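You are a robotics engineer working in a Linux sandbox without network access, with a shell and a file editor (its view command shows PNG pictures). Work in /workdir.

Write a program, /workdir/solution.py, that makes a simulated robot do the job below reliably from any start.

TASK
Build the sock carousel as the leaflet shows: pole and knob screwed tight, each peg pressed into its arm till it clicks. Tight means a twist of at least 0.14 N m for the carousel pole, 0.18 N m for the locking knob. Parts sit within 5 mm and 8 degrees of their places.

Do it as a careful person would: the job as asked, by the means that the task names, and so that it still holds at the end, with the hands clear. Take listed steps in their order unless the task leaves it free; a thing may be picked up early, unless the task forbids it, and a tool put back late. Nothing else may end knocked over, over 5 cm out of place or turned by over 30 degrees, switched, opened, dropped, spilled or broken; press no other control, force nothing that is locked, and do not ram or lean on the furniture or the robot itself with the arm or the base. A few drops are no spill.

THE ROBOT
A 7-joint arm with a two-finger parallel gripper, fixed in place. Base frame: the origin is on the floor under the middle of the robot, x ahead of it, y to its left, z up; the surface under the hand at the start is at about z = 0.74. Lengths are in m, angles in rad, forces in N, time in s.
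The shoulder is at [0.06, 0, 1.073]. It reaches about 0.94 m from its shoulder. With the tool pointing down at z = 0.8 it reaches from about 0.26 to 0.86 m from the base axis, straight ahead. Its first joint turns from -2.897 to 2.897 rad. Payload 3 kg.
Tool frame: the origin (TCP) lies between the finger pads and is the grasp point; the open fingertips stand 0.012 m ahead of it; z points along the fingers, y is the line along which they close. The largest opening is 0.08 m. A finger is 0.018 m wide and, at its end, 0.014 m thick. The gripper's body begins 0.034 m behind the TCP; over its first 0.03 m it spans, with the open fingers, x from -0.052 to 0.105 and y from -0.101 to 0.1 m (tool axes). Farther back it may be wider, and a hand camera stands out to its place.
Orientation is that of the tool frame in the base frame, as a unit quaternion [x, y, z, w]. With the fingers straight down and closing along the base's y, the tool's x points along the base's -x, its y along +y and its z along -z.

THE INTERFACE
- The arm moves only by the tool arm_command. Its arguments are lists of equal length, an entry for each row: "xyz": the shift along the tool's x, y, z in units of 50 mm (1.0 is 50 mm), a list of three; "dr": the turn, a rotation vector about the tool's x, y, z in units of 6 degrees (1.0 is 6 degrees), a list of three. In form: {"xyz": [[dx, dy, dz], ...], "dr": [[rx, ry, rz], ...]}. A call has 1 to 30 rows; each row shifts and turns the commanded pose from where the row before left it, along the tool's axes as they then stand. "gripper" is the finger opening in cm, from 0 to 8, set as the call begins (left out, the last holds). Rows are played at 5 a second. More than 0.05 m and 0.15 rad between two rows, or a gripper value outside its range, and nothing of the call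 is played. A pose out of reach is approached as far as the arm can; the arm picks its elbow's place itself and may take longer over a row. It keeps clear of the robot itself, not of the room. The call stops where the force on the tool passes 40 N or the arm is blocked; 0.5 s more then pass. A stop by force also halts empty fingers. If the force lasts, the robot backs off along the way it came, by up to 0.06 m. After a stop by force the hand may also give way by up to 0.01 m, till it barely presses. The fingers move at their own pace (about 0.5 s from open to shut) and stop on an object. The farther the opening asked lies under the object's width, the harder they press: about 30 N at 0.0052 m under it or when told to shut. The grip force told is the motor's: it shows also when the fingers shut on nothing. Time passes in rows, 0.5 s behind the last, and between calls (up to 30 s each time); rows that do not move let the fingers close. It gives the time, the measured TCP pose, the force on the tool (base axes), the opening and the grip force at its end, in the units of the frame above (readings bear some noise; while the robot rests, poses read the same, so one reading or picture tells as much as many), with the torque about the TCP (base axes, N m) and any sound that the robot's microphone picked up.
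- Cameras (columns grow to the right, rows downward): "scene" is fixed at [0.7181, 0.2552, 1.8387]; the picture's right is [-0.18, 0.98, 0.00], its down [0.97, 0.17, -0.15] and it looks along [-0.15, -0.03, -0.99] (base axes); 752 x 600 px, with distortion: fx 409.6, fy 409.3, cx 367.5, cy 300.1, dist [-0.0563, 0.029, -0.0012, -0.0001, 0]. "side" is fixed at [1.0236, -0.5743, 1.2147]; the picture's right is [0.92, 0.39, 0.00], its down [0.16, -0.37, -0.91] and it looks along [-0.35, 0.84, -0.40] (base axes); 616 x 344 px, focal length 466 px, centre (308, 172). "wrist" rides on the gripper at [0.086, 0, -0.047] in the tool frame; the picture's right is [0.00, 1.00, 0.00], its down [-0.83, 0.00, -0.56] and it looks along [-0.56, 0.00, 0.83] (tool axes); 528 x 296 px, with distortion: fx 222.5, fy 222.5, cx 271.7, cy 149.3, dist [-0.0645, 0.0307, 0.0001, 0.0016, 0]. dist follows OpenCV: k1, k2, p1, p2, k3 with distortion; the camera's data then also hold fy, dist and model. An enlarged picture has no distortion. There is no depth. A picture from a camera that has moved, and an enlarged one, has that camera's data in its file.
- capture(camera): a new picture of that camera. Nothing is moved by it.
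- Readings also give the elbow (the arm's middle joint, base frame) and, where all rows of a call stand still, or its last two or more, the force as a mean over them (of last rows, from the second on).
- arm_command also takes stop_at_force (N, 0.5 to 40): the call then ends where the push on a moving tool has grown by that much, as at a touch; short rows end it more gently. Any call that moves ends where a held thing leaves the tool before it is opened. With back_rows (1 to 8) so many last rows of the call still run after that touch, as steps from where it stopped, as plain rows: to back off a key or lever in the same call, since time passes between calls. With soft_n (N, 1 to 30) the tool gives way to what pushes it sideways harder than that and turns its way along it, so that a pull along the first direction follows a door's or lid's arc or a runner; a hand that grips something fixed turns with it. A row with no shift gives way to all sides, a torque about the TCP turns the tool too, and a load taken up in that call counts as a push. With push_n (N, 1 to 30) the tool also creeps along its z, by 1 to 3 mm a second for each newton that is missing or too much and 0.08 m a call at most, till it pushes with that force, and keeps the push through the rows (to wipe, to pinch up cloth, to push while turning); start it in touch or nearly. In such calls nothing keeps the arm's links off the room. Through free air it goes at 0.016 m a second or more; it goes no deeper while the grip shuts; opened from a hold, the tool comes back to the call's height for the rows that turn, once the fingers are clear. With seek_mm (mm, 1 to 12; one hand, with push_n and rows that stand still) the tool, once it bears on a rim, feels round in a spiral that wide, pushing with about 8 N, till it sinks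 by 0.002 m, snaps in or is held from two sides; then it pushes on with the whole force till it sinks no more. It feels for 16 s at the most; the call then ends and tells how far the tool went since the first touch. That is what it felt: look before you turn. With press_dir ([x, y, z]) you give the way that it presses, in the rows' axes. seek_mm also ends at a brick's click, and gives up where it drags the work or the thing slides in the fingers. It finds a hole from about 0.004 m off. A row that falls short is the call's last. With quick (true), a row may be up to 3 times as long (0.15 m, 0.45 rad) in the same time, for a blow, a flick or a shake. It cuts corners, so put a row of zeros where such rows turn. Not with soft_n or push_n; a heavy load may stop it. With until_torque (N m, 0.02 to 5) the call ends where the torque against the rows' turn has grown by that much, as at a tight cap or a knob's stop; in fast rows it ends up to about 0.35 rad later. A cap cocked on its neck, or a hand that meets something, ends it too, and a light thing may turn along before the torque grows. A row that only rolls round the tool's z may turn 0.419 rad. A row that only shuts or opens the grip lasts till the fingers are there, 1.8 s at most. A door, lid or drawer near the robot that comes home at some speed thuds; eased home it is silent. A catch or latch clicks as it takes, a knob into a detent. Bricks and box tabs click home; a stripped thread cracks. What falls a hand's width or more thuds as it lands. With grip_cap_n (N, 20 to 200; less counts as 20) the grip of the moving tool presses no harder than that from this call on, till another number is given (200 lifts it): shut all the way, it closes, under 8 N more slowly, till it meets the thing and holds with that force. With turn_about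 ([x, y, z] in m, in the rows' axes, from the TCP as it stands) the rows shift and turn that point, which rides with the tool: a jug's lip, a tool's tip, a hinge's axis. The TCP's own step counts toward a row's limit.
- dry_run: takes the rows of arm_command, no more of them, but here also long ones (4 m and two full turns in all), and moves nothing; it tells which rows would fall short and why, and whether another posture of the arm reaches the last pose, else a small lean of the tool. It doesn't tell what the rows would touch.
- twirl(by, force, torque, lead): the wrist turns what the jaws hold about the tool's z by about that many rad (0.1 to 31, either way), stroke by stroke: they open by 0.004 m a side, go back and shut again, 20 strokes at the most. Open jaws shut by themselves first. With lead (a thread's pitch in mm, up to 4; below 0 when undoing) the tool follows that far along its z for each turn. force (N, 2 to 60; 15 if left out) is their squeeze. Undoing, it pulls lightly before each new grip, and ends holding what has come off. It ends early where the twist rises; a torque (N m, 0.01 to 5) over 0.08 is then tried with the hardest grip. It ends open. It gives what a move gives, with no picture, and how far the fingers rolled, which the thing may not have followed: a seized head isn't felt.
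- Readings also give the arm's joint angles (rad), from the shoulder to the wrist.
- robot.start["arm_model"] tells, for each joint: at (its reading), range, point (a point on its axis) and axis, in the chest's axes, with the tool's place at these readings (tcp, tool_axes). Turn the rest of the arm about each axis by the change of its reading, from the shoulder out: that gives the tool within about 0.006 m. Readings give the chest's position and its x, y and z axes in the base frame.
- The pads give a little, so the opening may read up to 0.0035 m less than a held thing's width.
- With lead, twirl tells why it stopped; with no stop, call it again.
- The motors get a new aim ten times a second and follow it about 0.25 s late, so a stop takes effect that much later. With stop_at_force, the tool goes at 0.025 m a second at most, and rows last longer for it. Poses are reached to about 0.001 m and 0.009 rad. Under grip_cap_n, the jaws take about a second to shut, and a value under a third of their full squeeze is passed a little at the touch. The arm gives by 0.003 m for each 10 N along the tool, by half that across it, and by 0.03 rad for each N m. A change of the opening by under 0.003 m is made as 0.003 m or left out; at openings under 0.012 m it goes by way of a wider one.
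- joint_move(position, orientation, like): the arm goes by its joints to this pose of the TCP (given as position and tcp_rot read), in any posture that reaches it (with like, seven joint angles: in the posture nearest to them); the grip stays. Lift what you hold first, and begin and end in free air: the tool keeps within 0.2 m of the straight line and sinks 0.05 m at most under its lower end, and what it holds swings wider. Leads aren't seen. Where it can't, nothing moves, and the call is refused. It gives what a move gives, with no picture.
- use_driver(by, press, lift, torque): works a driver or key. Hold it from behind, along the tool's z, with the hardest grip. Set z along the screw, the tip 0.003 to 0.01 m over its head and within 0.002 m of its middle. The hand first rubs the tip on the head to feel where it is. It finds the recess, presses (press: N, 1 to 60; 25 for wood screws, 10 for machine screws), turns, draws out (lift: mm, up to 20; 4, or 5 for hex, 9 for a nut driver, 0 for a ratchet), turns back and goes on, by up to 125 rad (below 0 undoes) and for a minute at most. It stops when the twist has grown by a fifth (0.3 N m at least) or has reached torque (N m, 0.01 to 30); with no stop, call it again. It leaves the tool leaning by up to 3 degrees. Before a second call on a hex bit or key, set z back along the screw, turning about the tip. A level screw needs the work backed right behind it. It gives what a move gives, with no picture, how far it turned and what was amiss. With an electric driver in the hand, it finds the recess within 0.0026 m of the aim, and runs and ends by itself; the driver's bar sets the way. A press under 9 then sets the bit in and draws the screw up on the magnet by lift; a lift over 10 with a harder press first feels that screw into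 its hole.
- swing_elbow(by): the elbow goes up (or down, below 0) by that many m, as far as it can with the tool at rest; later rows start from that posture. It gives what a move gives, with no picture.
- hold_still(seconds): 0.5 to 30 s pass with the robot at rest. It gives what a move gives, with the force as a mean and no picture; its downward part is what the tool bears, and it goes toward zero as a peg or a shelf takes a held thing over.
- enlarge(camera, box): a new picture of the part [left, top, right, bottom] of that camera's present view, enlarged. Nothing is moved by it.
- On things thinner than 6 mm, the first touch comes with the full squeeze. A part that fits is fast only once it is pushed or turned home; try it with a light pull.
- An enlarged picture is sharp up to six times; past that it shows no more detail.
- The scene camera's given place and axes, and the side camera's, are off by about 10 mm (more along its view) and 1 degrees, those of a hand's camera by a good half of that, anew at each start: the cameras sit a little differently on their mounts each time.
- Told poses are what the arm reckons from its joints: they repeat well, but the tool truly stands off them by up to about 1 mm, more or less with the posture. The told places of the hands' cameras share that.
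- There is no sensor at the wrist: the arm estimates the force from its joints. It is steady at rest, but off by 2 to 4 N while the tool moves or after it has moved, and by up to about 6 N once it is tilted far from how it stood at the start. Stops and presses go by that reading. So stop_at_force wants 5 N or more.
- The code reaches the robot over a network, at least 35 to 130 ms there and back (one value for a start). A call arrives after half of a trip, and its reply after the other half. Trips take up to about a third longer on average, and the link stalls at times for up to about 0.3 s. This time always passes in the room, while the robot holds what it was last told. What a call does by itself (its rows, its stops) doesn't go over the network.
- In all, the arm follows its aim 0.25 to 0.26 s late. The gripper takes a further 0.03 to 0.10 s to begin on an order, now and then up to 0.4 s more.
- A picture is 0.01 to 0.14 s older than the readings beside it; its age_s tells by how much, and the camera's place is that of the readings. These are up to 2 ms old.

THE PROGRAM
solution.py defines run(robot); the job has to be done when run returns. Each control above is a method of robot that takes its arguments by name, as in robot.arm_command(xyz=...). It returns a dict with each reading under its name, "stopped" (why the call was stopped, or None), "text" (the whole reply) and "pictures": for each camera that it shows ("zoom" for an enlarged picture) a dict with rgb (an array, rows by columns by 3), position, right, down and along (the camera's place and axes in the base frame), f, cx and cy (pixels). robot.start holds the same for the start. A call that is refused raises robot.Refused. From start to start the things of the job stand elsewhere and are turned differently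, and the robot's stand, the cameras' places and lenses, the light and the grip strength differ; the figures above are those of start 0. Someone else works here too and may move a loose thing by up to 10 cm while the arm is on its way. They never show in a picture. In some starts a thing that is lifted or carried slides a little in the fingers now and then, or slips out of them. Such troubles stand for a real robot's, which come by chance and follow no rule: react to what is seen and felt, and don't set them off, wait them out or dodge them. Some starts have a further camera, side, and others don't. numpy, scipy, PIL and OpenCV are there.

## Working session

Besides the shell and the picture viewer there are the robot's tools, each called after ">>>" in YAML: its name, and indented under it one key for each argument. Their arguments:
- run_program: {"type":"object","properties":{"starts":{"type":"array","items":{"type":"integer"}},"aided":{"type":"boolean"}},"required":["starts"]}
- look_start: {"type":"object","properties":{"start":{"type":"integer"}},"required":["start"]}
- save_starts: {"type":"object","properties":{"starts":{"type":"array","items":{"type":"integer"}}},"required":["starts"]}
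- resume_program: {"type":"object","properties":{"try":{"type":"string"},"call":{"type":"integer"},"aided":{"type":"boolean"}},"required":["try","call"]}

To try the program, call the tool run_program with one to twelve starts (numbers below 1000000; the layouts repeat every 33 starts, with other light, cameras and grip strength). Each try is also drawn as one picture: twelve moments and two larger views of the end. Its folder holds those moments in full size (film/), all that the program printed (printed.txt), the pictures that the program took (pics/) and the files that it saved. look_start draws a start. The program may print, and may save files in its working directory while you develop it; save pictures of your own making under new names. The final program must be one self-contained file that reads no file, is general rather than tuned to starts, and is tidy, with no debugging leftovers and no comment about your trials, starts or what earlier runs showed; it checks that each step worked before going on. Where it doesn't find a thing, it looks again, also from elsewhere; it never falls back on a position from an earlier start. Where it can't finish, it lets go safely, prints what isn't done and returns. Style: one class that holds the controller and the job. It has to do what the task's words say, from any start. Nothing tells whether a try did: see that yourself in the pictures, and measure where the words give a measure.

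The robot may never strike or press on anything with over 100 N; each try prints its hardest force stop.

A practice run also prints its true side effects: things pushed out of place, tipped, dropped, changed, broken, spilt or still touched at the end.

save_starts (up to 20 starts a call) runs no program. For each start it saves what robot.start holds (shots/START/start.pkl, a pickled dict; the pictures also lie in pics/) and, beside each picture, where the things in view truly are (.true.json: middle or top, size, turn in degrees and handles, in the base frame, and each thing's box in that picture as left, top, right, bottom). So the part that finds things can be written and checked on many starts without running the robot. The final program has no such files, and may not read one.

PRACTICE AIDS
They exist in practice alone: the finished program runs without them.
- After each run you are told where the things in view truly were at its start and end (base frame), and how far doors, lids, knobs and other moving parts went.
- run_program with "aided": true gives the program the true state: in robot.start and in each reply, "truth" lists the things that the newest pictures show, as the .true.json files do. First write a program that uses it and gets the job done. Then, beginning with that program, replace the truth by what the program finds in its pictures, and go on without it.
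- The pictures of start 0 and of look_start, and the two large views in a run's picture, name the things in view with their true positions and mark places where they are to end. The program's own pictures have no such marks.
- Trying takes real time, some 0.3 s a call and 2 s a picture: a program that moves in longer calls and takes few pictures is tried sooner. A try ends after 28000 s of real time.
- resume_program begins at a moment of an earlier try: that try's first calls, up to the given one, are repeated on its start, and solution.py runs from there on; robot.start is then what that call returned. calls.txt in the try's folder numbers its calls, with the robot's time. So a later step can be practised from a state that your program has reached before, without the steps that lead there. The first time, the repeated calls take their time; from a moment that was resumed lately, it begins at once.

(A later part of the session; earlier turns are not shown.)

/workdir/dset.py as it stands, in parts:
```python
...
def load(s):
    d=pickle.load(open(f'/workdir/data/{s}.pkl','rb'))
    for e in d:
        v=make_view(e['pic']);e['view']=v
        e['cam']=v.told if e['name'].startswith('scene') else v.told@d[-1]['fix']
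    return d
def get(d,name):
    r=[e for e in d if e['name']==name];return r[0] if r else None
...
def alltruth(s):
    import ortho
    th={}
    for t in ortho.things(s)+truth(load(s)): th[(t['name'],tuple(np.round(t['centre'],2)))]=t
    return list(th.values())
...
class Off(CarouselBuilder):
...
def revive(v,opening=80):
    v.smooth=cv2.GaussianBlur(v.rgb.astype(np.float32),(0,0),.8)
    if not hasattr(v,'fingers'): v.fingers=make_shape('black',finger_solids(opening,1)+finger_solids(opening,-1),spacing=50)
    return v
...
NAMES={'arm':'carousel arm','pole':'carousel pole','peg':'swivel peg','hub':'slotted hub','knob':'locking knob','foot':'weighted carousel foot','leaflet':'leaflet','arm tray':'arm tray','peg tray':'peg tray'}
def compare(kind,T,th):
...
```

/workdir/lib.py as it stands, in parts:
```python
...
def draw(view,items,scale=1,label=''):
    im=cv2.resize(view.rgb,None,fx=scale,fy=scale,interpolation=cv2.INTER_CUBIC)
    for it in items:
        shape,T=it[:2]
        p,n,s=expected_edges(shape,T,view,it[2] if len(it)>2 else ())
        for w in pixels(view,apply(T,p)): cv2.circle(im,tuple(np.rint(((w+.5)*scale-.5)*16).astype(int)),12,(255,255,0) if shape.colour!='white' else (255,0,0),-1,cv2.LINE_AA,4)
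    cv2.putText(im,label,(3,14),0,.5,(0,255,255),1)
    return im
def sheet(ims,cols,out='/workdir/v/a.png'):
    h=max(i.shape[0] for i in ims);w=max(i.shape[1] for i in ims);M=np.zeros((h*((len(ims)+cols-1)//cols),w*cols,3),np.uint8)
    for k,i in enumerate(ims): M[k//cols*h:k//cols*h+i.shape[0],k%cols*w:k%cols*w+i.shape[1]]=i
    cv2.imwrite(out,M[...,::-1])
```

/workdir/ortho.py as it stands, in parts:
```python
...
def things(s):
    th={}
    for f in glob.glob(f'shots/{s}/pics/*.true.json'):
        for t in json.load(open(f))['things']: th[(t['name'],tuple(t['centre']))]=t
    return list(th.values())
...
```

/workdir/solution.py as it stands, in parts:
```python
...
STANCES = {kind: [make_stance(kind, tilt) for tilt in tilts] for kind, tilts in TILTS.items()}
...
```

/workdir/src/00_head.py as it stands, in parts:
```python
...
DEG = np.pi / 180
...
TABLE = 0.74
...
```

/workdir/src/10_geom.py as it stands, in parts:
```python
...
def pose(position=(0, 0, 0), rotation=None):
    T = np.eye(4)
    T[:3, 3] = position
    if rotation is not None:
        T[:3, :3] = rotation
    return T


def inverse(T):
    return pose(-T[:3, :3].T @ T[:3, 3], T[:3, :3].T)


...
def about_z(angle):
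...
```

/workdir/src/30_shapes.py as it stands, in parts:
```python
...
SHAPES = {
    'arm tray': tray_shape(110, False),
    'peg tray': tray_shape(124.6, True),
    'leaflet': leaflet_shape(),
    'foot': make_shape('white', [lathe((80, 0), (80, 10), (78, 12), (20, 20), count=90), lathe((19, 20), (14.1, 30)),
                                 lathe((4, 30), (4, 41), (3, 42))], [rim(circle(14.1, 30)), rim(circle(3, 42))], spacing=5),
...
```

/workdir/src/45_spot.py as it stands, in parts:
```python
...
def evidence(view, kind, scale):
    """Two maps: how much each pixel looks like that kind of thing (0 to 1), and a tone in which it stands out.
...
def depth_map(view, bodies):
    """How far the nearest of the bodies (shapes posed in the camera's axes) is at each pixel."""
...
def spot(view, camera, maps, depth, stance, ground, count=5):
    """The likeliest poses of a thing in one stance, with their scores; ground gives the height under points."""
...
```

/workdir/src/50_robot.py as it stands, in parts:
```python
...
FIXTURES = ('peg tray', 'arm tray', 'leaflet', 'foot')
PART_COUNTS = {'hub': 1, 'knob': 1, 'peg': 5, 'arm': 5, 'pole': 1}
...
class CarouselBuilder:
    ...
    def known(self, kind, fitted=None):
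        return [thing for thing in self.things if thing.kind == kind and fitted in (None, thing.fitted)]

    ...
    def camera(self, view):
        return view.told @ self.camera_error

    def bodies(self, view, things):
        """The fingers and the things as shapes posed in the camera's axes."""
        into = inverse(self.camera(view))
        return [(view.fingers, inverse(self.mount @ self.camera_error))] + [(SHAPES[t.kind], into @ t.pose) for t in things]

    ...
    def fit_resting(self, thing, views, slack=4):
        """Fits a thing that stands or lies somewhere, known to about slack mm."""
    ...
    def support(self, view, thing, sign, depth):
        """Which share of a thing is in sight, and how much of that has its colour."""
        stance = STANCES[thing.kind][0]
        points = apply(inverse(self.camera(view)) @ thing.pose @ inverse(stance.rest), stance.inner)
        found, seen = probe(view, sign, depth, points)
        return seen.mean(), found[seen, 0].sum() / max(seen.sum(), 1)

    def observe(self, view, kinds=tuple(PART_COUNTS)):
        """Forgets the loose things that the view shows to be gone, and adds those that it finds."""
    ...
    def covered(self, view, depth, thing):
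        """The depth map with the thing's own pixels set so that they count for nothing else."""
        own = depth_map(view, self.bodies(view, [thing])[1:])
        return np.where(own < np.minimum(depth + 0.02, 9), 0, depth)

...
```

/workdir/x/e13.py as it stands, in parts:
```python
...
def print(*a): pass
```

```bash
cd /workdir; cat src/50_robot.py; cat x/dev.py x/s1.py lib.py dset.py t.py
```

```text
# ---------------------------------------------------------------- the job

FIXTURES = ('peg tray', 'arm tray', 'leaflet', 'foot')
PART_COUNTS = {'hub': 1, 'knob': 1, 'peg': 5, 'arm': 5, 'pole': 1}
THREAD_PITCH = 1.25
# What each part goes onto, how far above that thing's origin it is let go, and how far it goes in before that.
SOCKETS = {'pole': ('foot', 35 * MM, 7 * MM), 'hub': ('pole', 121.3 * MM, 50.7 * MM), 'arm': ('hub', 5 * MM, 22 * MM),
           'knob': ('hub', 33.5 * MM, 17 * MM), 'peg': ('arm', -22 * MM, 32 * MM)}


class CarouselBuilder:
    """Drives the robot through the leaflet's steps. A step that goes wrong raises RuntimeError and is tried again."""

    def __init__(self, robot):
        self.robot = robot
        self.things = []
        self.held = None
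        self.camera_error = np.eye(4)
        self.note(robot.start)
        self.aim = self.tool
        self.wide = make_view(robot.start['pictures']['wrist'])
        self.mount = inverse(self.tool) @ self.wide.told

    # ------------------------------------------------------------ what is known

    def note(self, reply):
        self.reply = reply
        self.tool = pose(reply['position'], Rotation.from_quat(reply['tcp_rot']).as_matrix())
        self.joints = np.array(reply['joint angles'])
        if self.held:
            self.held.pose = self.tool @ self.held.in_hand
        return reply

    def known(self, kind, fitted=None):
        return [thing for thing in self.things if thing.kind == kind and fitted in (None, thing.fitted)]

    @staticmethod
    def middle(thing):
        return apply(thing.pose, SHAPES[thing.kind].cloud.mean(0))

    def ground(self, points):
        """The height of the table, a tray's floor or the foot under points; infinite out of the workspace."""
        distance = np.linalg.norm(points[:, :2], axis=1)
        height = np.where((distance > 0.22) & (distance < 1.25), TABLE, np.inf)
        for tray in self.known('arm tray') + self.known('peg tray'):
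            inside = np.abs(apply(inverse(tray.pose), points)[:, :2]) < SHAPES[tray.kind].corners.max(0)[:2]
            height[inside.all(1)] = TRAY_FLOOR
        for foot in self.known('foot'):
            distance = np.linalg.norm(points[:, :2] - foot.pose[:2, 3], axis=1)
            height = np.where(distance < 0.08, TABLE + np.interp(distance, (0.02, 0.08), (0.02, 0.012)), height)
        return height

    def obstacles(self, things=None):
        clouds = [apply(thing.pose, SHAPES[thing.kind].cloud)
                  for thing in (self.things if things is None else things) if thing is not self.held]
        return cKDTree(np.vstack(clouds + [np.zeros((1, 3))]))

    def room(self, tool, opening, obstacles, joints=None):
        """The least gap between the hand (and, given the joints, the arm) and the obstacles."""
        near = obstacles.data[obstacles.query_ball_point(apply(tool, (0, 0, -0.09)), 0.19)].reshape(-1, 3)
        gap = hand_distance(apply(inverse(tool), near), opening)
        if joints is not None:
            frames = link_frames(joints)
            balls = np.linspace(frames[3][0], frames[5][0], 5)
            gap = min(gap, obstacles.query(balls)[0].min() - 0.09, balls[:, 2].min() - TABLE - 0.1)
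        return gap

    def above_ground(self, tools, points):
        """For each tool pose, the height over the ground of the lowest of the points that ride with it."""
        placed = points @ tools[:, :3, :3].transpose(0, 2, 1) + tools[:, None, :3, 3]
        ground = np.minimum(self.ground(placed.reshape(-1, 3)), TABLE + 0.02).reshape(placed.shape[:2])
        return (placed[..., 2] - ground).min(1)

    # ------------------------------------------------------------ moving

    def command(self, shifts=((0, 0, 0),), turns=((0, 0, 0),), **options):
        reply = self.robot.arm_command(xyz=(np.array(shifts) / 0.05).tolist(), dr=(np.array(turns) / (6 * DEG)).tolist(), **options)
        self.note(reply)
        if reply['stopped'] or 'push_n' in options:
            self.aim = self.tool
        if self.held and reply['opening'] < 2.5 * MM:
            lost, self.held = self.held, None
            self.things.remove(lost)
            raise RuntimeError(f'the {lost.kind} is not in the fingers')
        return reply

    def follow(self, path, step=0.045, swing=0.14, **options):
        """Plays straight moves through the poses. Returns whether the last was reached without a stop."""
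        shifts, turns, start = [], [], self.aim
        for goal in path:
            shift, spin = goal[:3, 3] - start[:3, 3], turn_between(start, goal)
            count = int(max(np.linalg.norm(shift) / step, np.linalg.norm(spin) / swing)) + 1
            shifts += [shift @ start[:3, :3] @ turn(spin * k / count) / count for k in range(count)]
            turns += [spin / count] * count
            start = goal
        self.aim = start
        for k in range(0, len(shifts), 30):
            if self.command(shifts[k:k + 30], turns[k:k + 30], **options)['stopped']:
                return False
        if np.linalg.norm(self.tool[:3, 3] - start[:3, 3]) > 8 * MM or np.linalg.norm(turn_between(self.tool, start)) > 3 * DEG:
            self.aim = self.tool
            return False
        return True

    def move(self, *path, **options):
        if not self.follow(path, **options):
            raise RuntimeError('the hand was stopped on its way')

    def settle(self, goal):
        """Moves to goal and takes out what the arm's friction leaves of the way."""
        self.move(goal)
        for _ in range(3):
            miss = goal[:3, 3] - self.tool[:3, 3]
            if np.linalg.norm(miss[:2]) < 0.25 * MM:
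                break
            self.move(shifted(self.aim, miss * (1, 1, 0)))

    def grip(self, opening):
        self.command(gripper=100 * min(opening, 0.08))

    def route(self, goal, height):
        """A way to goal that crosses over at no less than height, as tool poses with their postures."""
        ends = [shifted(T, max(0, height - T[2, 3]) * Z) for T in (self.aim, goal)]
        (first, last), costs = best_postures(ends)
        if np.isinf(costs[1]):
            return None
        options = postures(ends[0][None], 200)[0]
        first = options[np.nanargmin(np.nan_to_num(((options - self.joints) ** 2).sum(1), nan=99))]
        if np.isnan(first).any():
            return None
        count = int(np.abs(last - first).max() / 0.06) + 2
        sweep = np.linspace(first, last, count)
        way = [(pose(p, R), q) for p, R, q in zip(*link_frames(sweep)[-1], sweep)]
        rises = [[(shifted(T, lift * Z), None) for lift in np.arange(0, height - T[2, 3], 0.02)] for T in (self.aim, goal)]
        return rises[0] + way + rises[1][::-1] + [(goal, None)]

    def travel(self, goal):
        """Goes to goal by the lowest way that keeps the hand, the arm and what is held clear of everything."""
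        self.raise_elbow()
        obstacles, opening, best = self.obstacles(), self.reply['opening'], None
        load = apply(self.held.in_hand, SHAPES[self.held.kind].cloud[::8]) if self.held else np.zeros((1, 3))
        for height in TABLE + np.array([0, 0.12, 0.18, 0.24, 0.3, 0.36, 0.44]):
            way = self.route(goal, height)
            if way is None:
                continue
            tools = np.array([T for T, _ in way])
            gaps = np.array([min(self.room(T, opening, obstacles, q), obstacles.query(apply(T, load))[0].min()) for T, q in way])
            gaps = np.minimum(gaps, self.above_ground(tools, np.vstack([load, hand_corners(opening)])) / 1.5)
            across = np.array([q is not None for _, q in way])
            away = np.linalg.norm(tools[:, None, :3, 3] - tools[[0, -1], :3, 3], axis=2)
            wanted = np.minimum(np.where(across, 0.025, 0.004), (gaps[[0, -1]] - 1.5 * MM + 0.3 * away).min(1))
            lack = (wanted - gaps).max()
            if best is None or lack < best[0]:
                best = lack, tools, across
            if lack <= 0:
                break
        if best is None or best[0] > 15 * MM:
            raise RuntimeError('there is no free way for the hand')
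        _, tools, across = best
        crossing = tools[across]
        if self.follow([crossing[0], *self.thinned(crossing), goal]):
            return
        if self.reply['stopped'] and 'force' in self.reply['stopped']:
            raise RuntimeError('the hand met something')
        self.follow([shifted(self.aim, max(0, TABLE + 0.4 - self.aim[2, 3]) * Z)])
        self.jump(shifted(goal, max(0, TABLE + 0.38 - goal[2, 3]) * Z))
        self.move(goal)

    @staticmethod
    def thinned(path):
        """As few of the poses as keep each step within about one row."""
        kept = [path[0]]
        for here, after in zip(path[1:-1], path[2:]):
            if np.linalg.norm(after[:3, 3] - kept[-1][:3, 3]) > 0.044 or np.linalg.norm(turn_between(kept[-1], after)) > 0.135:
                kept.append(here)
        return kept[1:] + [path[-1]]

    def jump(self, goal):
        joints, cost = best_postures(goal)
        if np.isinf(cost[0]):
            raise RuntimeError('that pose is out of reach')
        self.note(self.robot.joint_move(position=goal[:3, 3].tolist(), like=joints[0].tolist(),
                                        orientation=Rotation.from_matrix(goal[:3, :3]).as_quat().tolist()))
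        self.aim = goal

    def raise_elbow(self):
        """Brings the elbow back up where turning the wrist has swung it out."""
        if abs(self.joints[2] - best_postures(self.aim)[0][0, 2]) > 0.7:
            self.note(self.robot.swing_elbow(by=0.3))

    # ------------------------------------------------------------ seeing

    def look(self, target, half_width):
        """An enlarged picture from the wrist camera that shows about half_width to each side of target."""
        seen, size = apply(inverse(self.tool @ self.mount @ self.camera_error), target), self.wide.size
        half = np.clip(self.wide.f * half_width / max(seen[2], 0.01) * size / size[1], size / 12, size / 2)
        centre = np.clip(pixels(self.wide, seen), half, size - half)
        reply = self.robot.enlarge(camera='wrist', box=[int(edge) for edge in (*(centre - half), *(centre + half))])
        view = make_view(reply['pictures']['zoom'])
        opening = self.reply['opening'] / MM
        view.fingers = make_shape('black', finger_solids(opening, 1) + finger_solids(opening, -1), spacing=50)
        return view

    def camera(self, view):
        return view.told @ self.camera_error

    def bodies(self, view, things):
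        """The fingers and the things as shapes posed in the camera's axes."""
        into = inverse(self.camera(view))
        return [(view.fingers, inverse(self.mount @ self.camera_error))] + [(SHAPES[t.kind], into @ t.pose) for t in things]

    def view_from(self, target, distance, direction=-Z):
        """Takes the camera to where it sees target from about that distance and along about that direction."""
        sight, tools, costs = self.mount[:3, :3] @ unit((0, -0.08, 1)), [], []
        for azimuth, pitch, part in itertools.product(np.arange(0, 360, 20) * DEG, np.arange(-10, 65, 10) * DEG, (1, 0.85, 1.2)):
            axes = facing_down(azimuth, pitch)
            tools.append(pose(target - axes @ (part * distance * sight + self.mount[:3, 3]), axes))
            costs.append(3 * angle_between(axes @ sight, direction) ** 2 + 0.3 * (part != 1)
                         + 0.08 * np.linalg.norm(turn_between(self.aim, tools[-1])) ** 2)
        joints, strains = best_postures(tools, 48)
        costs, obstacles = 2 * strains + costs, self.obstacles()
        costs[self.above_ground(np.array(tools), hand_corners(0.08)) < 0.04] = np.inf
        for k in np.argsort(costs)[:np.isfinite(costs).sum()]:
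            if self.room(tools[k], self.reply['opening'], obstacles, joints[k]) > 0.02:
                return self.travel(tools[k])
        raise RuntimeError('there is no place to look from')

    def fit(self, thing, views, shift, tilt, spin, reach, frame=None):
        """Fits a thing's pose to its edges; it may move by about shift and turn by tilt and spin in frame's axes."""
        frame = pose(self.middle(thing)) if frame is None else frame
        others = [other for other in self.things if other is not thing]
        cameras, rest = [inverse(self.camera(view)) for view in views], inverse(frame) @ thing.pose
        result = align([(SHAPES[thing.kind], view, self.bodies(view, others)) for view in views],
                       lambda x: [camera @ nudged(frame, x) @ rest for camera in cameras],
                       [*np.broadcast_to(shift, 3) * MM, *np.broadcast_to(tilt, 2) * DEG, spin * DEG], reach * MM)
        result.pose = nudged(frame, result.values) @ rest
        return result

    def fit_resting(self, thing, views, slack=4):
        """Fits a thing that stands or lies somewhere, known to about slack mm."""
        if thing.kind in FIXTURES:
            return self.fit(thing, views, (slack, slack, 0.1), 0.01, 0.01 if thing.kind == 'foot' else 0.4 * slack, 2 * slack)
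        if thing.pose[2, 2] < 0.9:
            return self.fit(thing, views, (slack, slack, 3), 3 if thing.kind == 'pole' else 7, 2 * slack, 1.5 * slack)
        spin = {'hub': 25, 'arm': slack, 'peg': 30}.get(thing.kind, 0.01)
        return self.fit(thing, views, (slack, slack, 1), 1, spin, 1.5 * slack)

    def support(self, view, thing, sign, depth):
        """Which share of a thing is in sight, and how much of that has its colour."""
        stance = STANCES[thing.kind][0]
        points = apply(inverse(self.camera(view)) @ thing.pose @ inverse(stance.rest), stance.inner)
        found, seen = probe(view, sign, depth, points)
        return seen.mean(), found[seen, 0].sum() / max(seen.sum(), 1)

    def observe(self, view, kinds=tuple(PART_COUNTS)):
        """Forgets the loose things that the view shows to be gone, and adds those that it finds."""
        camera = self.camera(view)
        scale = view.f * max(-camera[2, 2], 0.4) / (camera[2, 3] - TABLE)
        signs = {kind: evidence(view, kind, scale) for kind in kinds}
        sought = [thing for thing in self.things if thing.kind in kinds and not thing.fitted]
        depth = depth_map(view, self.bodies(view, [thing for thing in self.things if thing.kind not in kinds or thing.fitted]))
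        for thing in sought:
            share, coloured = self.support(view, thing, signs[thing.kind], depth)
            if share > 0.4 and coloured < 0.3 and thing is not self.held:
                self.things.remove(thing)
            else:
                depth = self.covered(view, depth, thing)
        while True:
            wanted = [kind for kind in kinds if len(self.known(kind)) < PART_COUNTS.get(kind, 1)]
            thing = next(filter(None, (self.discover(view, group, signs, depth) for group in self.look_alikes(wanted))), None)
            if not thing:
                return
            self.things.append(thing)
            depth = self.covered(view, depth, thing)

    @staticmethod
    def look_alikes(kinds):
        trays = [kind for kind in kinds if 'tray' in kind]
        return [trays] * bool(trays) + [[kind] for kind in kinds if kind not in trays]

    def covered(self, view, depth, thing):
        """The depth map with the thing's own pixels set so that they count for nothing else."""
        own = depth_map(view, self.bodies(view, [thing])[1:])
        return np.where(own < np.minimum(depth + 0.02, 9), 0, depth)

    def discover(self, view, kinds, signs, depth):
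        """The thing of one of these kinds that best explains what is left unexplained in the view, if any does."""
        camera, guesses, best = self.camera(view), [], None
        for kind in kinds:
            for stance in STANCES[kind]:
                guesses += [(score, kind, T) for score, T in spot(view, camera, signs[kind], depth, stance, self.ground)]
        for tray in self.known('peg tray') if 'peg' in kinds else ():
            for x in RACK_HOLES:
                peg = Record(kind='peg', pose=tray.pose @ pose(np.array([x, RACK_LINE, 7]) * MM))
                share, coloured = self.support(view, peg, signs['peg'], depth)
                guesses.append((coloured * (share > 0.15), 'peg', peg.pose))
        guesses.sort(key=lambda guess: -guess[0])
        if guesses and guesses[0][1] == 'peg tray':
            guesses[1] = *guesses[0][:2], guesses[0][2] @ pose(rotation=about_z(np.pi))
        for score, kind, T in guesses[:4]:
            if score < max(0.4, guesses[0][0] - 0.25):
                break
            thing = Record(kind=kind, pose=T, fitted=False, views=[view], failures=0)
            result = self.fit_resting(thing, [view], 8 if kind in FIXTURES else 3)
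            thing.pose = result.pose
            share, coloured = self.support(view, thing, signs[kind], depth)
            thing.merit, thing.score = score + result.match, score
            least = (1.45, 0.6, 0.75) if kind in FIXTURES else (1.0, 0.4, 0.15)
            sound = np.all(np.greater((thing.merit, result.match, share), least)) and result.count > 8 and coloured > 0.45
            if sound and (best is None or thing.merit > best.merit):
                best = thing
        return best


# ---- development wrapper (not part of the final program)
import pickle,time,copy
np.set_printoptions(precision=4,suppress=True,linewidth=170)
_dbg=open('debug.txt','w')
def dbg(*a): print(*a,file=_dbg,flush=True)
class Dev(CarouselBuilder):
    def __init__(self,robot):
        self.log=[];self.calls=0;self.truth=robot.start.get('truth')
        super().__init__(robot)
    def note(self,r):
        super().note(r)
        if r.get('truth'): self.truth=r['truth']
        known=('time_s','position','tcp_rot','wrist_','opening','grasp_force','joint','elbow','chest','mean force')
        extra=[l[:110] for l in r['text'].split('\n') if l and not l.startswith(known)]
        dbg('   .',r['time_s'],np.round(np.array(r['position'])*1e3,1),'F',r['wrist_force'],'Mz',r['wrist_torque'][2],'o',r['opening'],'q',np.round(self.joints,1).tolist(),*extra)
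        return r
    def look(self,target,half):
        v=super().look(target,half);v.n=len(self.log);v.fits=[]
        self.log.append(dict(view=v,error=self.camera_error,tool=self.tool,truth=self.truth,things=[(t.kind,t.pose) for t in self.things]));dbg('look',v.n);return v
    def fit(self,thing,views,*a,**k):
        r=super().fit(thing,views,*a,**k)
        dbg('  fit',thing.kind,[v.n for v in views],'match %.2f n %d'%(r.match,r.count),np.round(r.values[:3]*1e3,1),np.round(r.values[3:]/DEG,1),'at',np.round(r.pose[:3,3]*1e3,1))
        views[-1].fits.append((thing.kind,inverse(self.camera(views[-1]))@r.pose,r.match));return r
    def save(self):
        for e in self.log: e['view']=copy.copy(e['view']);e['view'].smooth=None
        pickle.dump(self.log,open('log.pkl','wb'))
def _trace(name):
    f=getattr(Dev,name)
    def g(self,*a,**k):
        dbg('>',name,*[x.kind if hasattr(x,'kind') else x for x in a if isinstance(x,(str,int,float)) or hasattr(x,'kind')]);t=time.process_time()
        try: return f(self,*a,**k)
        except RuntimeError as e: dbg('!',name,e);raise
        finally:
            if time.process_time()-t>3: dbg('<',name,'cpu %.1f'%(time.process_time()-t))
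    setattr(Dev,name,g)
for _n in 'travel jump view_from observe survey calibrate search pick place stage insert screw_pole tighten_pole screw_knob press_peg turn_hub back_off plan fit_part check_carousel'.split():
    if hasattr(Dev,_n): _trace(_n)
def run(robot):
    c=Dev(robot)
    try:
        T=robot.start['truth'];b0=bearing(c.tool[:3,3])
        for d in (0,35,-35):
            P=.72*heading(b0+d*DEG)+TABLE*Z
            if d==0: c.move(shifted(c.aim,(1.18-c.aim[2,3])*Z))
            c.view_from(P,.6,unit(heading(b0+d*DEG)*.6-Z));c.look(P,1)
    finally: c.save()
import glob,pickle,json,time,sys
for _f in sorted(glob.glob('/workdir/src/[0-8]*.py')): exec(compile(open(_f).read(),_f,'exec'))
np.set_printoptions(precision=4,suppress=True,linewidth=170)
def draw(view,items,scale=1,label=''):
    im=cv2.resize(view.rgb,None,fx=scale,fy=scale,interpolation=cv2.INTER_CUBIC)
    for it in items:
        shape,T=it[:2]
        p,n,s=expected_edges(shape,T,view,it[2] if len(it)>2 else ())
        for w in pixels(view,apply(T,p)): cv2.circle(im,tuple(np.rint(((w+.5)*scale-.5)*16).astype(int)),12,(255,255,0) if shape.colour!='white' else (255,0,0),-1,cv2.LINE_AA,4)
    cv2.putText(im,label,(3,14),0,.5,(0,255,255),1)
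    return im
def sheet(ims,cols,out='/workdir/v/a.png'):
    h=max(i.shape[0] for i in ims);w=max(i.shape[1] for i in ims);M=np.zeros((h*((len(ims)+cols-1)//cols),w*cols,3),np.uint8)
    for k,i in enumerate(ims): M[k//cols*h:k//cols*h+i.shape[0],k%cols*w:k%cols*w+i.shape[1]]=i
    cv2.imwrite(out,M[...,::-1])
from lib import *
def load(s):
    d=pickle.load(open(f'/workdir/data/{s}.pkl','rb'))
    for e in d:
        v=make_view(e['pic']);e['view']=v
        e['cam']=v.told if e['name'].startswith('scene') else v.told@d[-1]['fix']
    return d
def get(d,name):
    r=[e for e in d if e['name']==name];return r[0] if r else None
def truth(d):
    th={}
    for e in d:
        for t in e['truth'] or []: th[(t['name'],tuple(t['centre']))]=t
    return list(th.values())
def alltruth(s):
    import ortho
    th={}
    for t in ortho.things(s)+truth(load(s)): th[(t['name'],tuple(np.round(t['centre'],2)))]=t
    return list(th.values())
MOUNT=pose([.0863,-.0003,-.0466],np.array([[0,1,0],[-.8269,0,-.5623],[-.5623,0,.8269]]).T)
class Off(CarouselBuilder):
    def __init__(self,err=np.eye(4)):
        self.things=[];self.held=None;self.camera_error=err;self.mount=MOUNT
def revive(v,opening=80):
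    v.smooth=cv2.GaussianBlur(v.rgb.astype(np.float32),(0,0),.8)
    if not hasattr(v,'fingers'): v.fingers=make_shape('black',finger_solids(opening,1)+finger_solids(opening,-1),spacing=50)
    return v
CENTRE={'arm':(.083,0,.011),'pole':(0,0,.086),'peg':(0,0,.03),'hub':(0,0,.02),'knob':(0,0,.016),'foot':(0,0,.021),'leaflet':(0,0,.133),'arm tray':(0,0,.006),'peg tray':(0,0,.027)}
NAMES={'arm':'carousel arm','pole':'carousel pole','peg':'swivel peg','hub':'slotted hub','knob':'locking knob','foot':'weighted carousel foot','leaflet':'leaflet','arm tray':'arm tray','peg tray':'peg tray'}
def compare(kind,T,th):
    c=apply(T,CENTRE[kind]);cand=[t for t in th if NAMES[kind] in t['name']]
    if not cand: return 'notruth',0
    t=min(cand,key=lambda t:np.linalg.norm(c-t['centre']));d=(c-t['centre'])/MM
    tilt=np.arccos(T[2,2])/DEG;s='%s d%s'%(kind,np.round(d).astype(int).tolist())
    if kind in('arm','leaflet','arm tray','peg tray'): s+=' y%.0f'%wrapped(bearing(T[:3,0])/DEG-t['yaw'],180 if kind=='arm tray' else 360)
    if kind in('peg','pole'): s+=' t%.0f/%d'%(tilt,t['tilt'])
    return s,np.linalg.norm(d)
from dset import *
ims=[]
for s in range(12):
    th=alltruth(s);L=pickle.load(open(f'runs/021_start{s}/log.pkl','rb'));err=load(s)[-1]['fix']
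    for i,e in enumerate(L):
        if i==1: continue
        c=Off(err);v=revive(e['view']);t0=time.time();c.observe(v,FIXTURES)
        print(s,i,'%.1fs'%(time.time()-t0),' | '.join(compare(t.kind,t.pose,th)[0]+' %.2f+%.2f'%(t.score,t.merit-t.score) for t in c.things))
        if s in(0,3,6,9,10,11): ims.append(draw(v,[(SHAPES[t.kind],inverse(c.camera(v))@t.pose) for t in c.things],1,f'{s} {i}'))
sheet(ims,3)
```

View /workdir/start0/pics/000_scene.png

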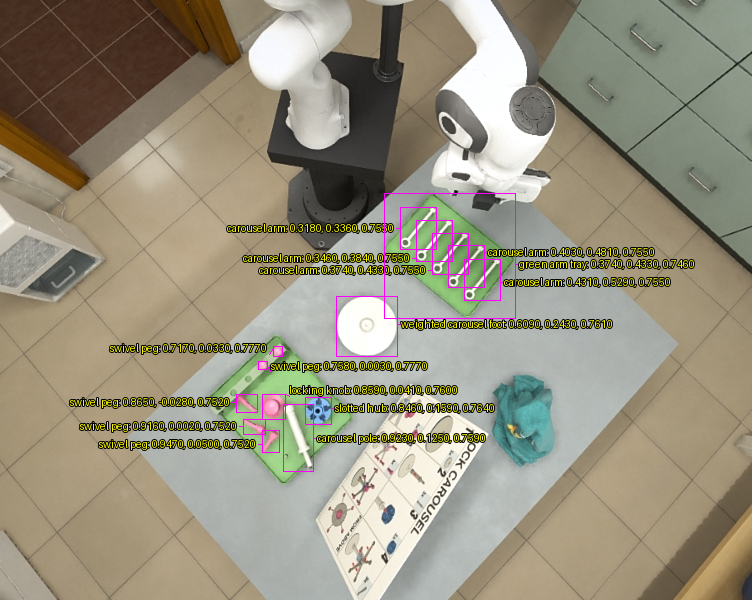

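```bash
cd /workdir; cat x/e13.py; cat > t.py <<'E'
from dset import *
for s in (0,5,13):
    d=load(s)
    print(s,[(e['name'],e['view'].size.tolist(),round(e['view'].f),np.round(e['cam'][:3,3],2).tolist(),np.round(e['cam'][:3,2],2).tolist()) for e in d])
print(alltruth(0))
E
python t.py
```

```text
def job(c):
    T=c.robot.start['truth'];c.truth=T
    c.log.append(dict(name='scene',pic=c.pics['scene'],T=c.tool,q=c.q,truth=T))
    P=np.mean([t['centre'] for t in T if t['name'] in('swivel peg','carousel pole','slotted hub','locking knob')],0);P[2]=.75
    F=np.array(c.tr('foot')[0]['centre'])-.021*Z;A=np.mean([t['centre'] for t in c.tr('carousel arm')] or [c.tool[:3,3]],0);A[2]=.75
    c.side(P,.33,'scenezoom','scene');c.log[-1]['q']=c.q
    az=bearing(F);V=[]
    for a in(300,200,100):
        c.fly(pose(F+.19*Z,facing_down(az+(a+30)*DEG)),.93);V.append(c.zoom(F+.02*Z,.09,'cal'))
    S=[(SHAPES['foot'],v,()) for v in V];place=lambda x:[inverse(nudged(v.told,x[:6]))@pose(F+[x[6],x[7],0]) for v in V]
    r=align(S,place,[.005]*3+[.008]*3+[.01,.01],.015);r=align(S,place,[.005]*3+[.008]*3+[.01,.01],.002,r.values);print('cal',r.values*1e3,r.match)
    c.fix=nudged(np.eye(4),r.values[:6])
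    def view(P,opts,half,name):
        for a,p,d in opts:
            R=facing_down(bearing(P)+a*DEG,p*DEG);cam=pose((0,0,0),R)@c.mount;G=pose(P-cam[:3,2]*d-cam[:3,3],R)
            if best_postures(G,200)[1][0]<.6 and np.hypot(*G[:2,3])<.82: c.fly(G,1.05);c.zoom(P,half,name);c.log[-1]['q']=c.q;return
        print('no view',name)
    view(A,[(180,15,.33),(180,0,.33),(240,15,.33)],.17,'arms')
    view(P,[(180,0,.4),(180,-10,.4)],.2,'pegs0')
    c.side(A,.33,'scenearms','scene');c.log[-1]['q']=c.q
    view(P,[(-80,15,.38),(-100,10,.38),(-120,10,.38),(-140,5,.38)],.2,'pegs1')
    view(P,[(-20,34,.36),(-20,45,.36),(-20,55,.36)],.2,'pegs2')
def print(*a): pass
0 [('scene', [752, 600], 410, [0.72, 0.26, 1.84], [-0.15, -0.03, -0.99]), ('scenezoom', [752, 599], 936, [0.72, 0.26, 1.84], [-0.15, -0.03, -0.99]), ('cal', [528, 296], 360, [0.69, 0.23, 0.98], [-0.56, 0.08, -0.82]), ('cal', [528, 296], 359, [0.58, 0.17, 0.98], [0.18, 0.54, -0.82]), ('cal', [528, 296], 361, [0.54, 0.28, 0.98], [0.5, -0.26, -0.82]), ('arms', [528, 296], 274, [0.3, 0.36, 1.06], [0.22, 0.26, -0.94]), ('pegs0', [528, 296], 283, [0.63, 0.04, 1.08], [0.57, 0.04, -0.82]), ('scenearms', [752, 599], 997, [0.72, 0.26, 1.84], [-0.15, -0.03, -0.99]), ('pegs1', [528, 296], 269, [0.78, -0.08, 1.09], [0.18, 0.37, -0.91]), ('pegs2', [528, 296], 255, [0.85, 0.05, 1.11], [-0.0, 0.0, -1.0])]
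5 [('scene', [752, 600], 767, [0.16, -0.11, 2.13], [0.3, 0.27, -0.92]), ('scenezoom', [752, 599], 1342, [0.16, -0.11, 2.13], [0.3, 0.27, -0.92]), ('cal', [528, 296], 362, [0.67, 0.3, 0.99], [-0.58, 0.02, -0.82]), ('cal', [528, 296], 362, [0.56, 0.22, 0.99], [0.12, 0.56, -0.82]), ('cal', [528, 296], 361, [0.5, 0.34, 0.99], [0.53, -0.22, -0.82]), ('arms', [528, 296], 285, [0.27, 0.38, 1.07], [0.19, 0.28, -0.94]), ('pegs0', [528, 296], 293, [0.59, 0.02, 1.09], [0.57, 0.02, -0.82]), ('scenearms', [752, 599], 1319, [0.16, -0.11, 2.13], [0.3, 0.27, -0.92]), ('pegs1', [528, 296], 278, [0.8, -0.12, 1.11], [0.06, 0.41, -0.91]), ('pegs2', [528, 296], 265, [0.82, 0.03, 1.12], [-0.02, 0.0, -1.0])]
13 [('scene', [752, 600], 531, [0.32, 0.39, 1.84], [0.02, 0.16, -0.99]), ('scenezoom', [752, 599], 973, [0.32, 0.39, 1.84], [0.02, 0.16, -0.99]), ('cal', [528, 296], 359, [0.41, 0.68, 0.98], [-0.49, -0.3, -0.82]), ('cal', [528, 296], 360, [0.37, 0.55, 0.98], [-0.21, 0.53, -0.82]), ('cal', [528, 296], 359, [0.25, 0.61, 0.98], [0.56, 0.12, -0.82]), ('arms', [528, 296], 281, [0.07, 0.57, 1.07], [0.04, 0.34, -0.94]), ('pegs0', [528, 296], 290, [0.46, 0.33, 1.09], [0.47, 0.33, -0.82]), ('scenearms', [752, 599], 998, [0.32, 0.39, 1.84], [0.02, 0.16, -0.99]), ('pegs1', [528, 296], 275, [0.73, 0.37, 1.12], [-0.24, 0.23, -0.94]), ('pegs2', [528, 296], 262, [0.64, 0.46, 1.12], [-0.01, -0.01, -1.0])]
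[{'name': 'weighted carousel foot', 'centre': [0.609, 0.243, 0.761], 'size': [0.16, 0.16, 0.042], 'yaw': -83.0, 'tilt': 0, 'foot_top_z': [0.74, 0.782]}, {'name': 'slotted hub', 'centre': [0.846, 0.159, 0.764], 'size': [0.064, 0.064, 0.04], 'yaw': 114.0, 'tilt': 0, 'foot_top_z': [0.744, 0.784]}, {'name': 'carousel arm', 'centre': [0.318, 0.336, 0.755], 'size': [0.136, 0.026, 0.022], 'yaw': -30.0, 'tilt': 0, 'foot_top_z': [0.744, 0.766]}, {'name': 'carousel arm', 'centre': [0.346, 0.384, 0.755], 'size': [0.136, 0.026, 0.022], 'yaw': -30.0, 'tilt': 0, 'foot_top_z': [0.744, 0.766]}, {'name': 'carousel arm', 'centre': [0.374, 0.433, 0.755], 'size': [0.136, 0.026, 0.022], 'yaw': -30.0, 'tilt': 0, 'foot_top_z': [0.744, 0.766]}, {'name': 'carousel arm', 'centre': [0.403, 0.481, 0.755], 'size': [0.136, 0.026, 0.022], 'yaw': -30.0, 'tilt': 0, 'foot_top_z': [0.744, 0.766]}, {'name': 'carousel arm', 'centre': [0.431, 0.529, 0.755], 'size': [0.136, 0.026, 0.022], 'yaw': -30.0, 'tilt': 0, 'foot_top_z': [0.744, 0.766]}, {'name': 'carousel pole', 'centre': [0.923, 0.125, 0.759], 'size': [0.032, 0.032, 0.172], 'yaw': -148.0, 'tilt': 88, 'foot_top_z': [0.74, 0.778]}, {'name': 'locking knob', 'centre': [0.859, 0.041, 0.76], 'size': [0.058, 0.058, 0.032], 'yaw': -36.0, 'tilt': 0, 'foot_top_z': [0.744, 0.776]}, {'name': 'swivel peg', 'centre': [0.717, 0.033, 0.777], 'size': [0.022, 0.022, 0.06], 'yaw': -36.0, 'tilt': 0, 'foot_top_z': [0.747, 0.807]}, {'name': 'swivel peg', 'centre': [0.758, 0.003, 0.777], 'size': [0.022, 0.022, 0.06], 'yaw': -36.0, 'tilt': 0, 'foot_top_z': [0.747, 0.807]}, {'name': 'swivel peg', 'centre': [0.916, 0.002, 0.752], 'size': [0.022, 0.022, 0.06], 'yaw': -105.0, 'tilt': 82, 'foot_top_z': [0.737, 0.768]}, {'name': 'swivel peg', 'centre': [0.865, -0.028, 0.752], 'size':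 [0.022, 0.022, 0.06], 'yaw': 61.0, 'tilt': 82, 'foot_top_z': [0.737, 0.768]}, {'name': 'swivel peg', 'centre': [0.947, 0.05, 0.752], 'size': [0.022, 0.022, 0.06], 'yaw': -22.0, 'tilt': 82, 'foot_top_z': [0.737, 0.768]}, {'name': 'green arm tray', 'centre': [0.374, 0.433, 0.746], 'size': [0.22, 0.3, 0.012], 'yaw': -30.0, 'tilt': 0, 'foot_top_z': [0.74, 0.752]}, {'name': 'green peg tray', 'centre': [0.86, 0.059, 0.767], 'size': [0.25, 0.3, 0.054], 'yaw': -36.0, 'tilt': 0, 'foot_top_z': [0.74, 0.794]}, {'name': 'leaflet', 'centre': [0.97, 0.379, 0.873], 'size': [0.42, 0.193, 0.265], 'yaw': -26.0, 'tilt': 0, 'foot_top_z': [0.74, 1.005]}]
```

```bash
cd /workdir; cat >> dset.py <<'E'
def fixtures(c,th):
    for k in FIXTURES:
        for t in th:
            if NAMES[k] in t['name']:
                T=pose(t['centre'][:2]+[TABLE],about_z(t['yaw']*DEG));c.things.append(Record(kind=k,pose=T,fitted=True,views=[],failures=0));break
E
cat > t.py <<'E'
from dset import *
ims=[]
for s in map(int,sys.argv[1:]):
    th=alltruth(s);d=load(s);c=Off(d[-1]['fix']);fixtures(c,th);t0=time.time();out=[]
    for name in ('arms','pegs2','pegs0','pegs1'):
        e=get(d,name)
        if not e: continue
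        v=revive(e['view']);n=set(map(id,c.things))
        c.observe(v)
        new=[t for t in c.things if id(t) not in n]
        o=[]
        for t in new:
            txt,err=compare(t.kind,t.pose,th)
            o.append((txt+' %.2f+%.2f'%(t.score,t.merit-t.score)) if err>4.5 or t.merit<1.3 else t.kind[0]+t.kind[1])
        out.append(name+': '+', '.join(o))
        if name=='pegs2': ims.append(draw(v,[(SHAPES[t.kind],inverse(c.camera(v))@t.pose) for t in c.things if t.kind not in FIXTURES],1,f'{s}'))
    print(s,'%.0fs'%(time.time()-t0),[len(c.known(k)) for k in PART_COUNTS],' | '.join(out))
sheet(ims,3)
E
(python t.py 10 11 12 13 14 15 16 17 18 19 > /tmp/b.txt &) ; sleep 1; python t.py 0 1 2 3 4 5 6 7 8 9; sleep 10; cat /tmp/b.txt
```

```text
0 4s [1, 1, 5, 5, 1] arms: ar, ar, ar, ar, ar, pole d[-170, 260, -3] t89/88 0.40+0.73 | pegs2: hu, kn, pe, pe, pe, pe, pe | pegs0:  | pegs1: 
1 5s [1, 1, 5, 5, 1] arms: ar, ar, ar, ar, ar | pegs2: hu, kn, pe, pe, pe, pe, po | pegs0: pe | pegs1: 
2 5s [1, 1, 5, 5, 1] arms: ar, ar, ar, ar, ar | pegs2: hu, kn, pe, pe, pe, pe, pe, po | pegs0:  | pegs1: 
3 4s [1, 1, 5, 5, 1] arms: ar, ar, ar, ar, ar | pegs2: hu, kn, pe, pe, pe, pe, pe, po | pegs0:  | pegs1: 
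4 4s [1, 1, 5, 5, 1] arms: ar, ar, ar, ar, ar, pole d[-127, 378, -5] t89/88 0.70+0.64 | pegs2: hu, kn, peg d[-1, -2, -7] t83/90 0.96+0.90, pe, pe, peg d[0, -1, -6] t82/90 0.99+0.78, pe | pegs0:  | pegs1: 
5 5s [1, 1, 5, 5, 1] arms: ar, ar, ar, ar, ar | pegs2: hu, kn, pe, pe, pe, pe, pole d[54, 151, -74] t89/0 0.80+0.81 | pegs0:  | pegs1: pe
6 4s [1, 1, 5, 5, 1] arms: ar, ar, ar, ar, ar | pegs2: hu, kn, pe, pe, pe, pe, pe, po | pegs0:  | pegs1: 
7 4s [1, 1, 5, 5, 1] arms: ar, ar, ar, ar, ar, pole d[-249, 281, -74] t87/0 0.57+0.75 | pegs2: hu, kn, pe, pe, pe, pe, pe | pegs0:  | pegs1: 
8 4s [1, 1, 5, 5, 1] arms: ar, ar, ar, ar, ar | pegs2: hu, kn, pe, pe, pe, pe, pe, pole d[96, 107, -74] t88/0 0.72+0.83 | pegs0:  | pegs1: 
9 4s [1, 1, 5, 5, 1] arms: ar, ar, ar, ar, ar, pole d[-222, 436, -4] t90/88 0.54+0.56 | pegs2: hu, kn, pe, pe, pe, pe, pe | pegs0:  | pegs1: 
10 6s [1, 1, 5, 5, 1] arms: ar, ar, ar, ar, arm d[5, -1, 0] y-1 0.92+1.00, pole d[-162, 401, -3] t89/88 0.70+0.81 | pegs2: hu, kn, pe, pe, pe, pe, pe | pegs0:  | pegs1: 
11 5s [1, 1, 5, 5, 1] arms: ar, ar, ar, ar, ar | pegs2: hu, kn, pe, pe, pe, pe, pe, pole d[40, 146, -74] t88/0 0.84+0.76 | pegs0:  | pegs1: 
12 5s [1, 1, 5, 5, 1] arms: ar, ar, ar, ar, ar | pegs2: hu, kn, pe, pe, pe, pe, pe, po | pegs0:  | pegs1: 
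13 5s [1, 1, 5, 5, 1] arms: ar, ar, ar, ar, ar, pole d[-347, 348, -2] t88/88 0.68+0.91 | pegs2: hu, kn, pe, pe, pe, pe, pe | pegs0:  | pegs1: 
14 5s [1, 1, 5, 5, 1] arms: ar, ar, ar, ar, ar | pegs2: hu, kn, pe, pe, pe, pe, pe, po | pegs0:  | pegs1: 
15 4s [1, 1, 5, 5, 1] arms: ar, ar, ar, ar, ar, pole d[-144, 291, -2] t88/88 0.58+0.82 | pegs2: hu, kn, pe, pe, pe, peg d[0, -5, -9] t83/102 0.96+0.84, peg d[-1, -5, -4] t82/94 0.67+0.77 | pegs0:  | pegs1: 
16 4s [1, 1, 5, 5, 1] arms: ar, ar, ar, ar, ar | pegs2: hu, kn, peg d[1, 0, -6] t81/90 0.96+0.91, pe, pe, pe, pe, pole d[-31, 206, -76] t88/0 0.77+0.67 | pegs0:  | pegs1: 
17 4s [1, 1, 5, 5, 1] arms: ar, ar, ar, ar, ar, pole d[-256, 324, -2] t88/88 0.60+1.00 | pegs2: hu, kn, pe, pe, pe, pe, pe | pegs0:  | pegs1: 
18 4s [1, 1, 5, 5, 1] arms: ar, ar, ar, ar, ar, pole d[-96, 297, -4] t89/91 0.67+0.90 | pegs2: hu, kn, pe, pe, pe, pe, peg d[-6, -1, -5] t80/94 0.62+0.82 | pegs0:  | pegs1: 
19 4s [1, 1, 5, 5, 1] arms: ar, ar, ar, ar, ar | pegs2: hu, kn, pe, pe, pe, pe, peg d[-1, -5, -11] t82/90 0.89+0.81, pole d[4, 2, 0] t89/88 0.98+0.89 | pegs0:  | pegs1: 
```

```bash
cd /workdir; cat > t.py <<'E'
from dset import *
ims=[]
for s in map(int,sys.argv[1:]):
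    th=alltruth(s);d=load(s);c=Off(d[-1]['fix']);fixtures(c,th);out=[]
    for name in ('arms','pegs2','pegs0'): 
        if get(d,name): c.observe(revive(get(d,name)['view']),('hub','knob','peg','arm'))
    for name in ('arms','pegs2','pegs0','pegs1'):
        e=get(d,name)
        if not e: continue
        v=revive(e['view']);cam=c.camera(v);scale=v.f*max(-cam[2,2],.4)/(cam[2,3]-TABLE)
        sg=evidence(v,'pole',scale);depth=depth_map(v,c.bodies(v,c.things));o=[];items=[]
        for t in c.things:
            if t.kind not in FIXTURES: depth=c.covered(v,depth,t)
        for st in STANCES['pole']:
            g=spot(v,cam,sg,depth,st,c.ground)
            if not g: continue
            sc,T=max(g,key=lambda a:a[0]);t=Record(kind='pole',pose=T);r=c.fit_resting(t,[v],3);t.pose=r.pose
            err=compare('pole',r.pose,th)[1]
            o.append('%s%.2f+%.2f/%.1f'%('*' if err<12 else ' ',sc,r.match,c.support(v,t,sg,depth)[0]));items.append((SHAPES['pole'],inverse(cam)@r.pose))
        out.append(name+' '+' '.join(o))
        if (s,name) in [(5,'pegs2'),(5,'pegs0'),(13,'arms'),(17,'arms'),(11,'pegs2'),(11,'pegs1')]: ims.append(draw(v,items,1,f'{s} {name}'))
    print(s,' | '.join(out))
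sheet(ims,3)
E
python t.py `seq 0 19`
```

```text
0 arms  0.28+0.11/0.2  0.42+0.38/0.3 | pegs2  0.83+0.28/1.0 *0.94+0.97/1.0 | pegs0  0.68+0.26/0.9 *0.94+0.89/1.0 | pegs1  0.64+0.49/0.6 *0.95+0.94/1.0
1 arms  0.37+0.26/0.9  0.54+0.43/0.6 | pegs2  0.75+0.43/0.6 *0.93+1.00/1.0 | pegs0  0.73+0.41/0.9 *0.94+0.95/0.9 | pegs1  0.78+0.50/0.7 *0.95+0.93/1.0
2 arms  0.45+0.30/0.9  0.57+0.75/0.4 | pegs2  0.75+0.41/1.0 *0.97+0.98/1.0 | pegs0  0.71+0.38/0.6 *0.96+0.83/1.0 | pegs1  0.76+0.25/0.7 *1.00+0.95/1.0
3 arms  0.29+0.36/1.0  0.44+0.71/0.9 | pegs2  0.81+0.22/1.0 *0.97+0.95/1.0 | pegs0  0.74+0.26/0.9 *0.95+0.65/1.0 | pegs1  0.77+0.29/1.0  0.98+0.75/1.0
4 arms  0.44+0.57/0.7  0.70+0.64/0.5 | pegs2  0.81+0.50/1.0 *0.98+0.97/1.0 | pegs0  0.70+0.56/1.0  0.97+0.74/1.0 | pegs1  0.82+0.65/0.6 *0.97+0.77/1.0
5 arms  0.35+0.38/0.7  0.48+0.72/0.9 | pegs2  0.76+0.51/0.8  0.80+0.81/0.9 | pegs0  0.72+0.38/1.0  0.77+0.61/0.7 | pegs1  0.65+0.47/0.8  0.70+0.66/0.6
6 arms  0.31+0.13/0.9  0.44+0.16/0.5 | pegs2  0.81+0.43/1.0 *0.96+1.00/1.0 | pegs0  0.71+0.48/0.8  0.92+0.61/1.0 | pegs1  0.78+0.25/0.7 *0.97+0.80/1.0
7 arms  0.45+0.32/0.3  0.66+0.64/0.5 | pegs2  0.73+0.60/0.8  0.80+0.68/1.0 | pegs0  0.68+0.34/1.0  0.78+0.67/0.9 | pegs1  0.81+0.52/0.6  0.74+0.59/0.7
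8 arms  0.34+0.00/0.3  0.52+0.37/0.5 | pegs2  0.70+0.53/0.8  0.81+0.69/0.9 | pegs0  0.74+0.45/0.6  0.76+0.62/0.8 | pegs1  0.74+0.44/0.7  0.71+0.68/0.7
9 arms  0.39+0.21/0.9  0.55+0.52/0.5 | pegs2  0.75+0.41/1.0 *0.97+1.00/0.9 | pegs0  0.70+0.39/0.9 *0.95+0.98/1.0 | pegs1  0.69+0.19/0.8 *0.97+1.00/0.9
10 arms  0.50+0.20/0.8  0.70+0.81/0.8 | pegs2  0.67+0.35/1.0 *0.99+0.92/1.0 | pegs0  0.71+0.44/0.6 *0.97+0.60/1.0 | pegs1  0.73+0.41/0.8 *0.98+0.89/1.0
11 arms  0.20+0.25/1.0  0.36+0.58/0.4 | pegs2 *0.76+0.93/1.0  0.84+0.76/0.9 | pegs0  0.70+0.49/1.0  0.77+0.66/0.9 | pegs1 *0.89+0.85/1.0  0.81+0.53/1.0
12 arms  0.41+0.17/0.7  0.45+0.42/0.5 | pegs2  0.67+0.52/0.7 *0.99+0.89/1.0 | pegs0  0.71+0.38/1.0 *0.86+0.78/1.0 | pegs1  0.78+0.40/0.7 *0.97+0.97/1.0
13 arms  0.39+0.28/0.9  0.70+0.77/0.6 | pegs2  0.78+0.49/1.0 *0.91+0.95/1.0 | pegs0  0.72+0.55/0.8 *0.89+0.91/1.0 | pegs1  0.79+0.40/0.6 *0.94+0.90/0.9
14 arms  0.36+0.15/0.9  0.47+0.48/0.8 | pegs2 *0.83+0.89/1.0  0.84+0.56/0.8 | pegs0  0.67+0.29/0.8  0.88+0.67/0.9 | pegs1  0.80+0.45/1.0  0.81+0.53/0.9
15 arms  0.39+0.20/0.9  0.58+0.82/0.4 | pegs2  0.71+0.67/0.7 *0.97+0.90/1.0 | pegs0  0.72+0.38/1.0  0.96+0.76/1.0 | pegs1  0.72+0.46/0.5 *0.93+0.71/1.0
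16 arms  0.25+0.11/0.4  0.27+0.11/1.0 | pegs2  0.75+0.29/1.0  0.83+0.41/1.0 | pegs0  0.71+0.38/0.9  0.79+0.71/0.5 | pegs1  0.72+0.39/0.7  0.84+0.35/1.0
17 arms  0.39+0.22/0.9  0.60+0.72/0.5 | pegs2  0.67+0.54/0.6 *0.97+0.94/1.0 | pegs0  0.68+0.49/0.8 *0.95+0.62/1.0 | pegs1  0.73+0.39/0.9 *0.98+0.73/1.0
18 arms  0.48+0.38/1.0  0.67+0.90/0.6 | pegs2  0.82+0.56/1.0 *0.93+0.82/0.8 | pegs0  0.72+0.45/1.0  0.92+0.66/0.9 | pegs1  0.75+0.50/0.6  0.93+0.78/0.9
19 arms  0.19+0.10/0.2  0.32+0.19/0.5 | pegs2  0.74+0.43/1.0 *0.98+0.89/1.0 | pegs0  0.71+0.15/0.9  0.96+0.75/1.0 | pegs1  0.76+0.24/0.7 *0.96+0.90/1.0
```

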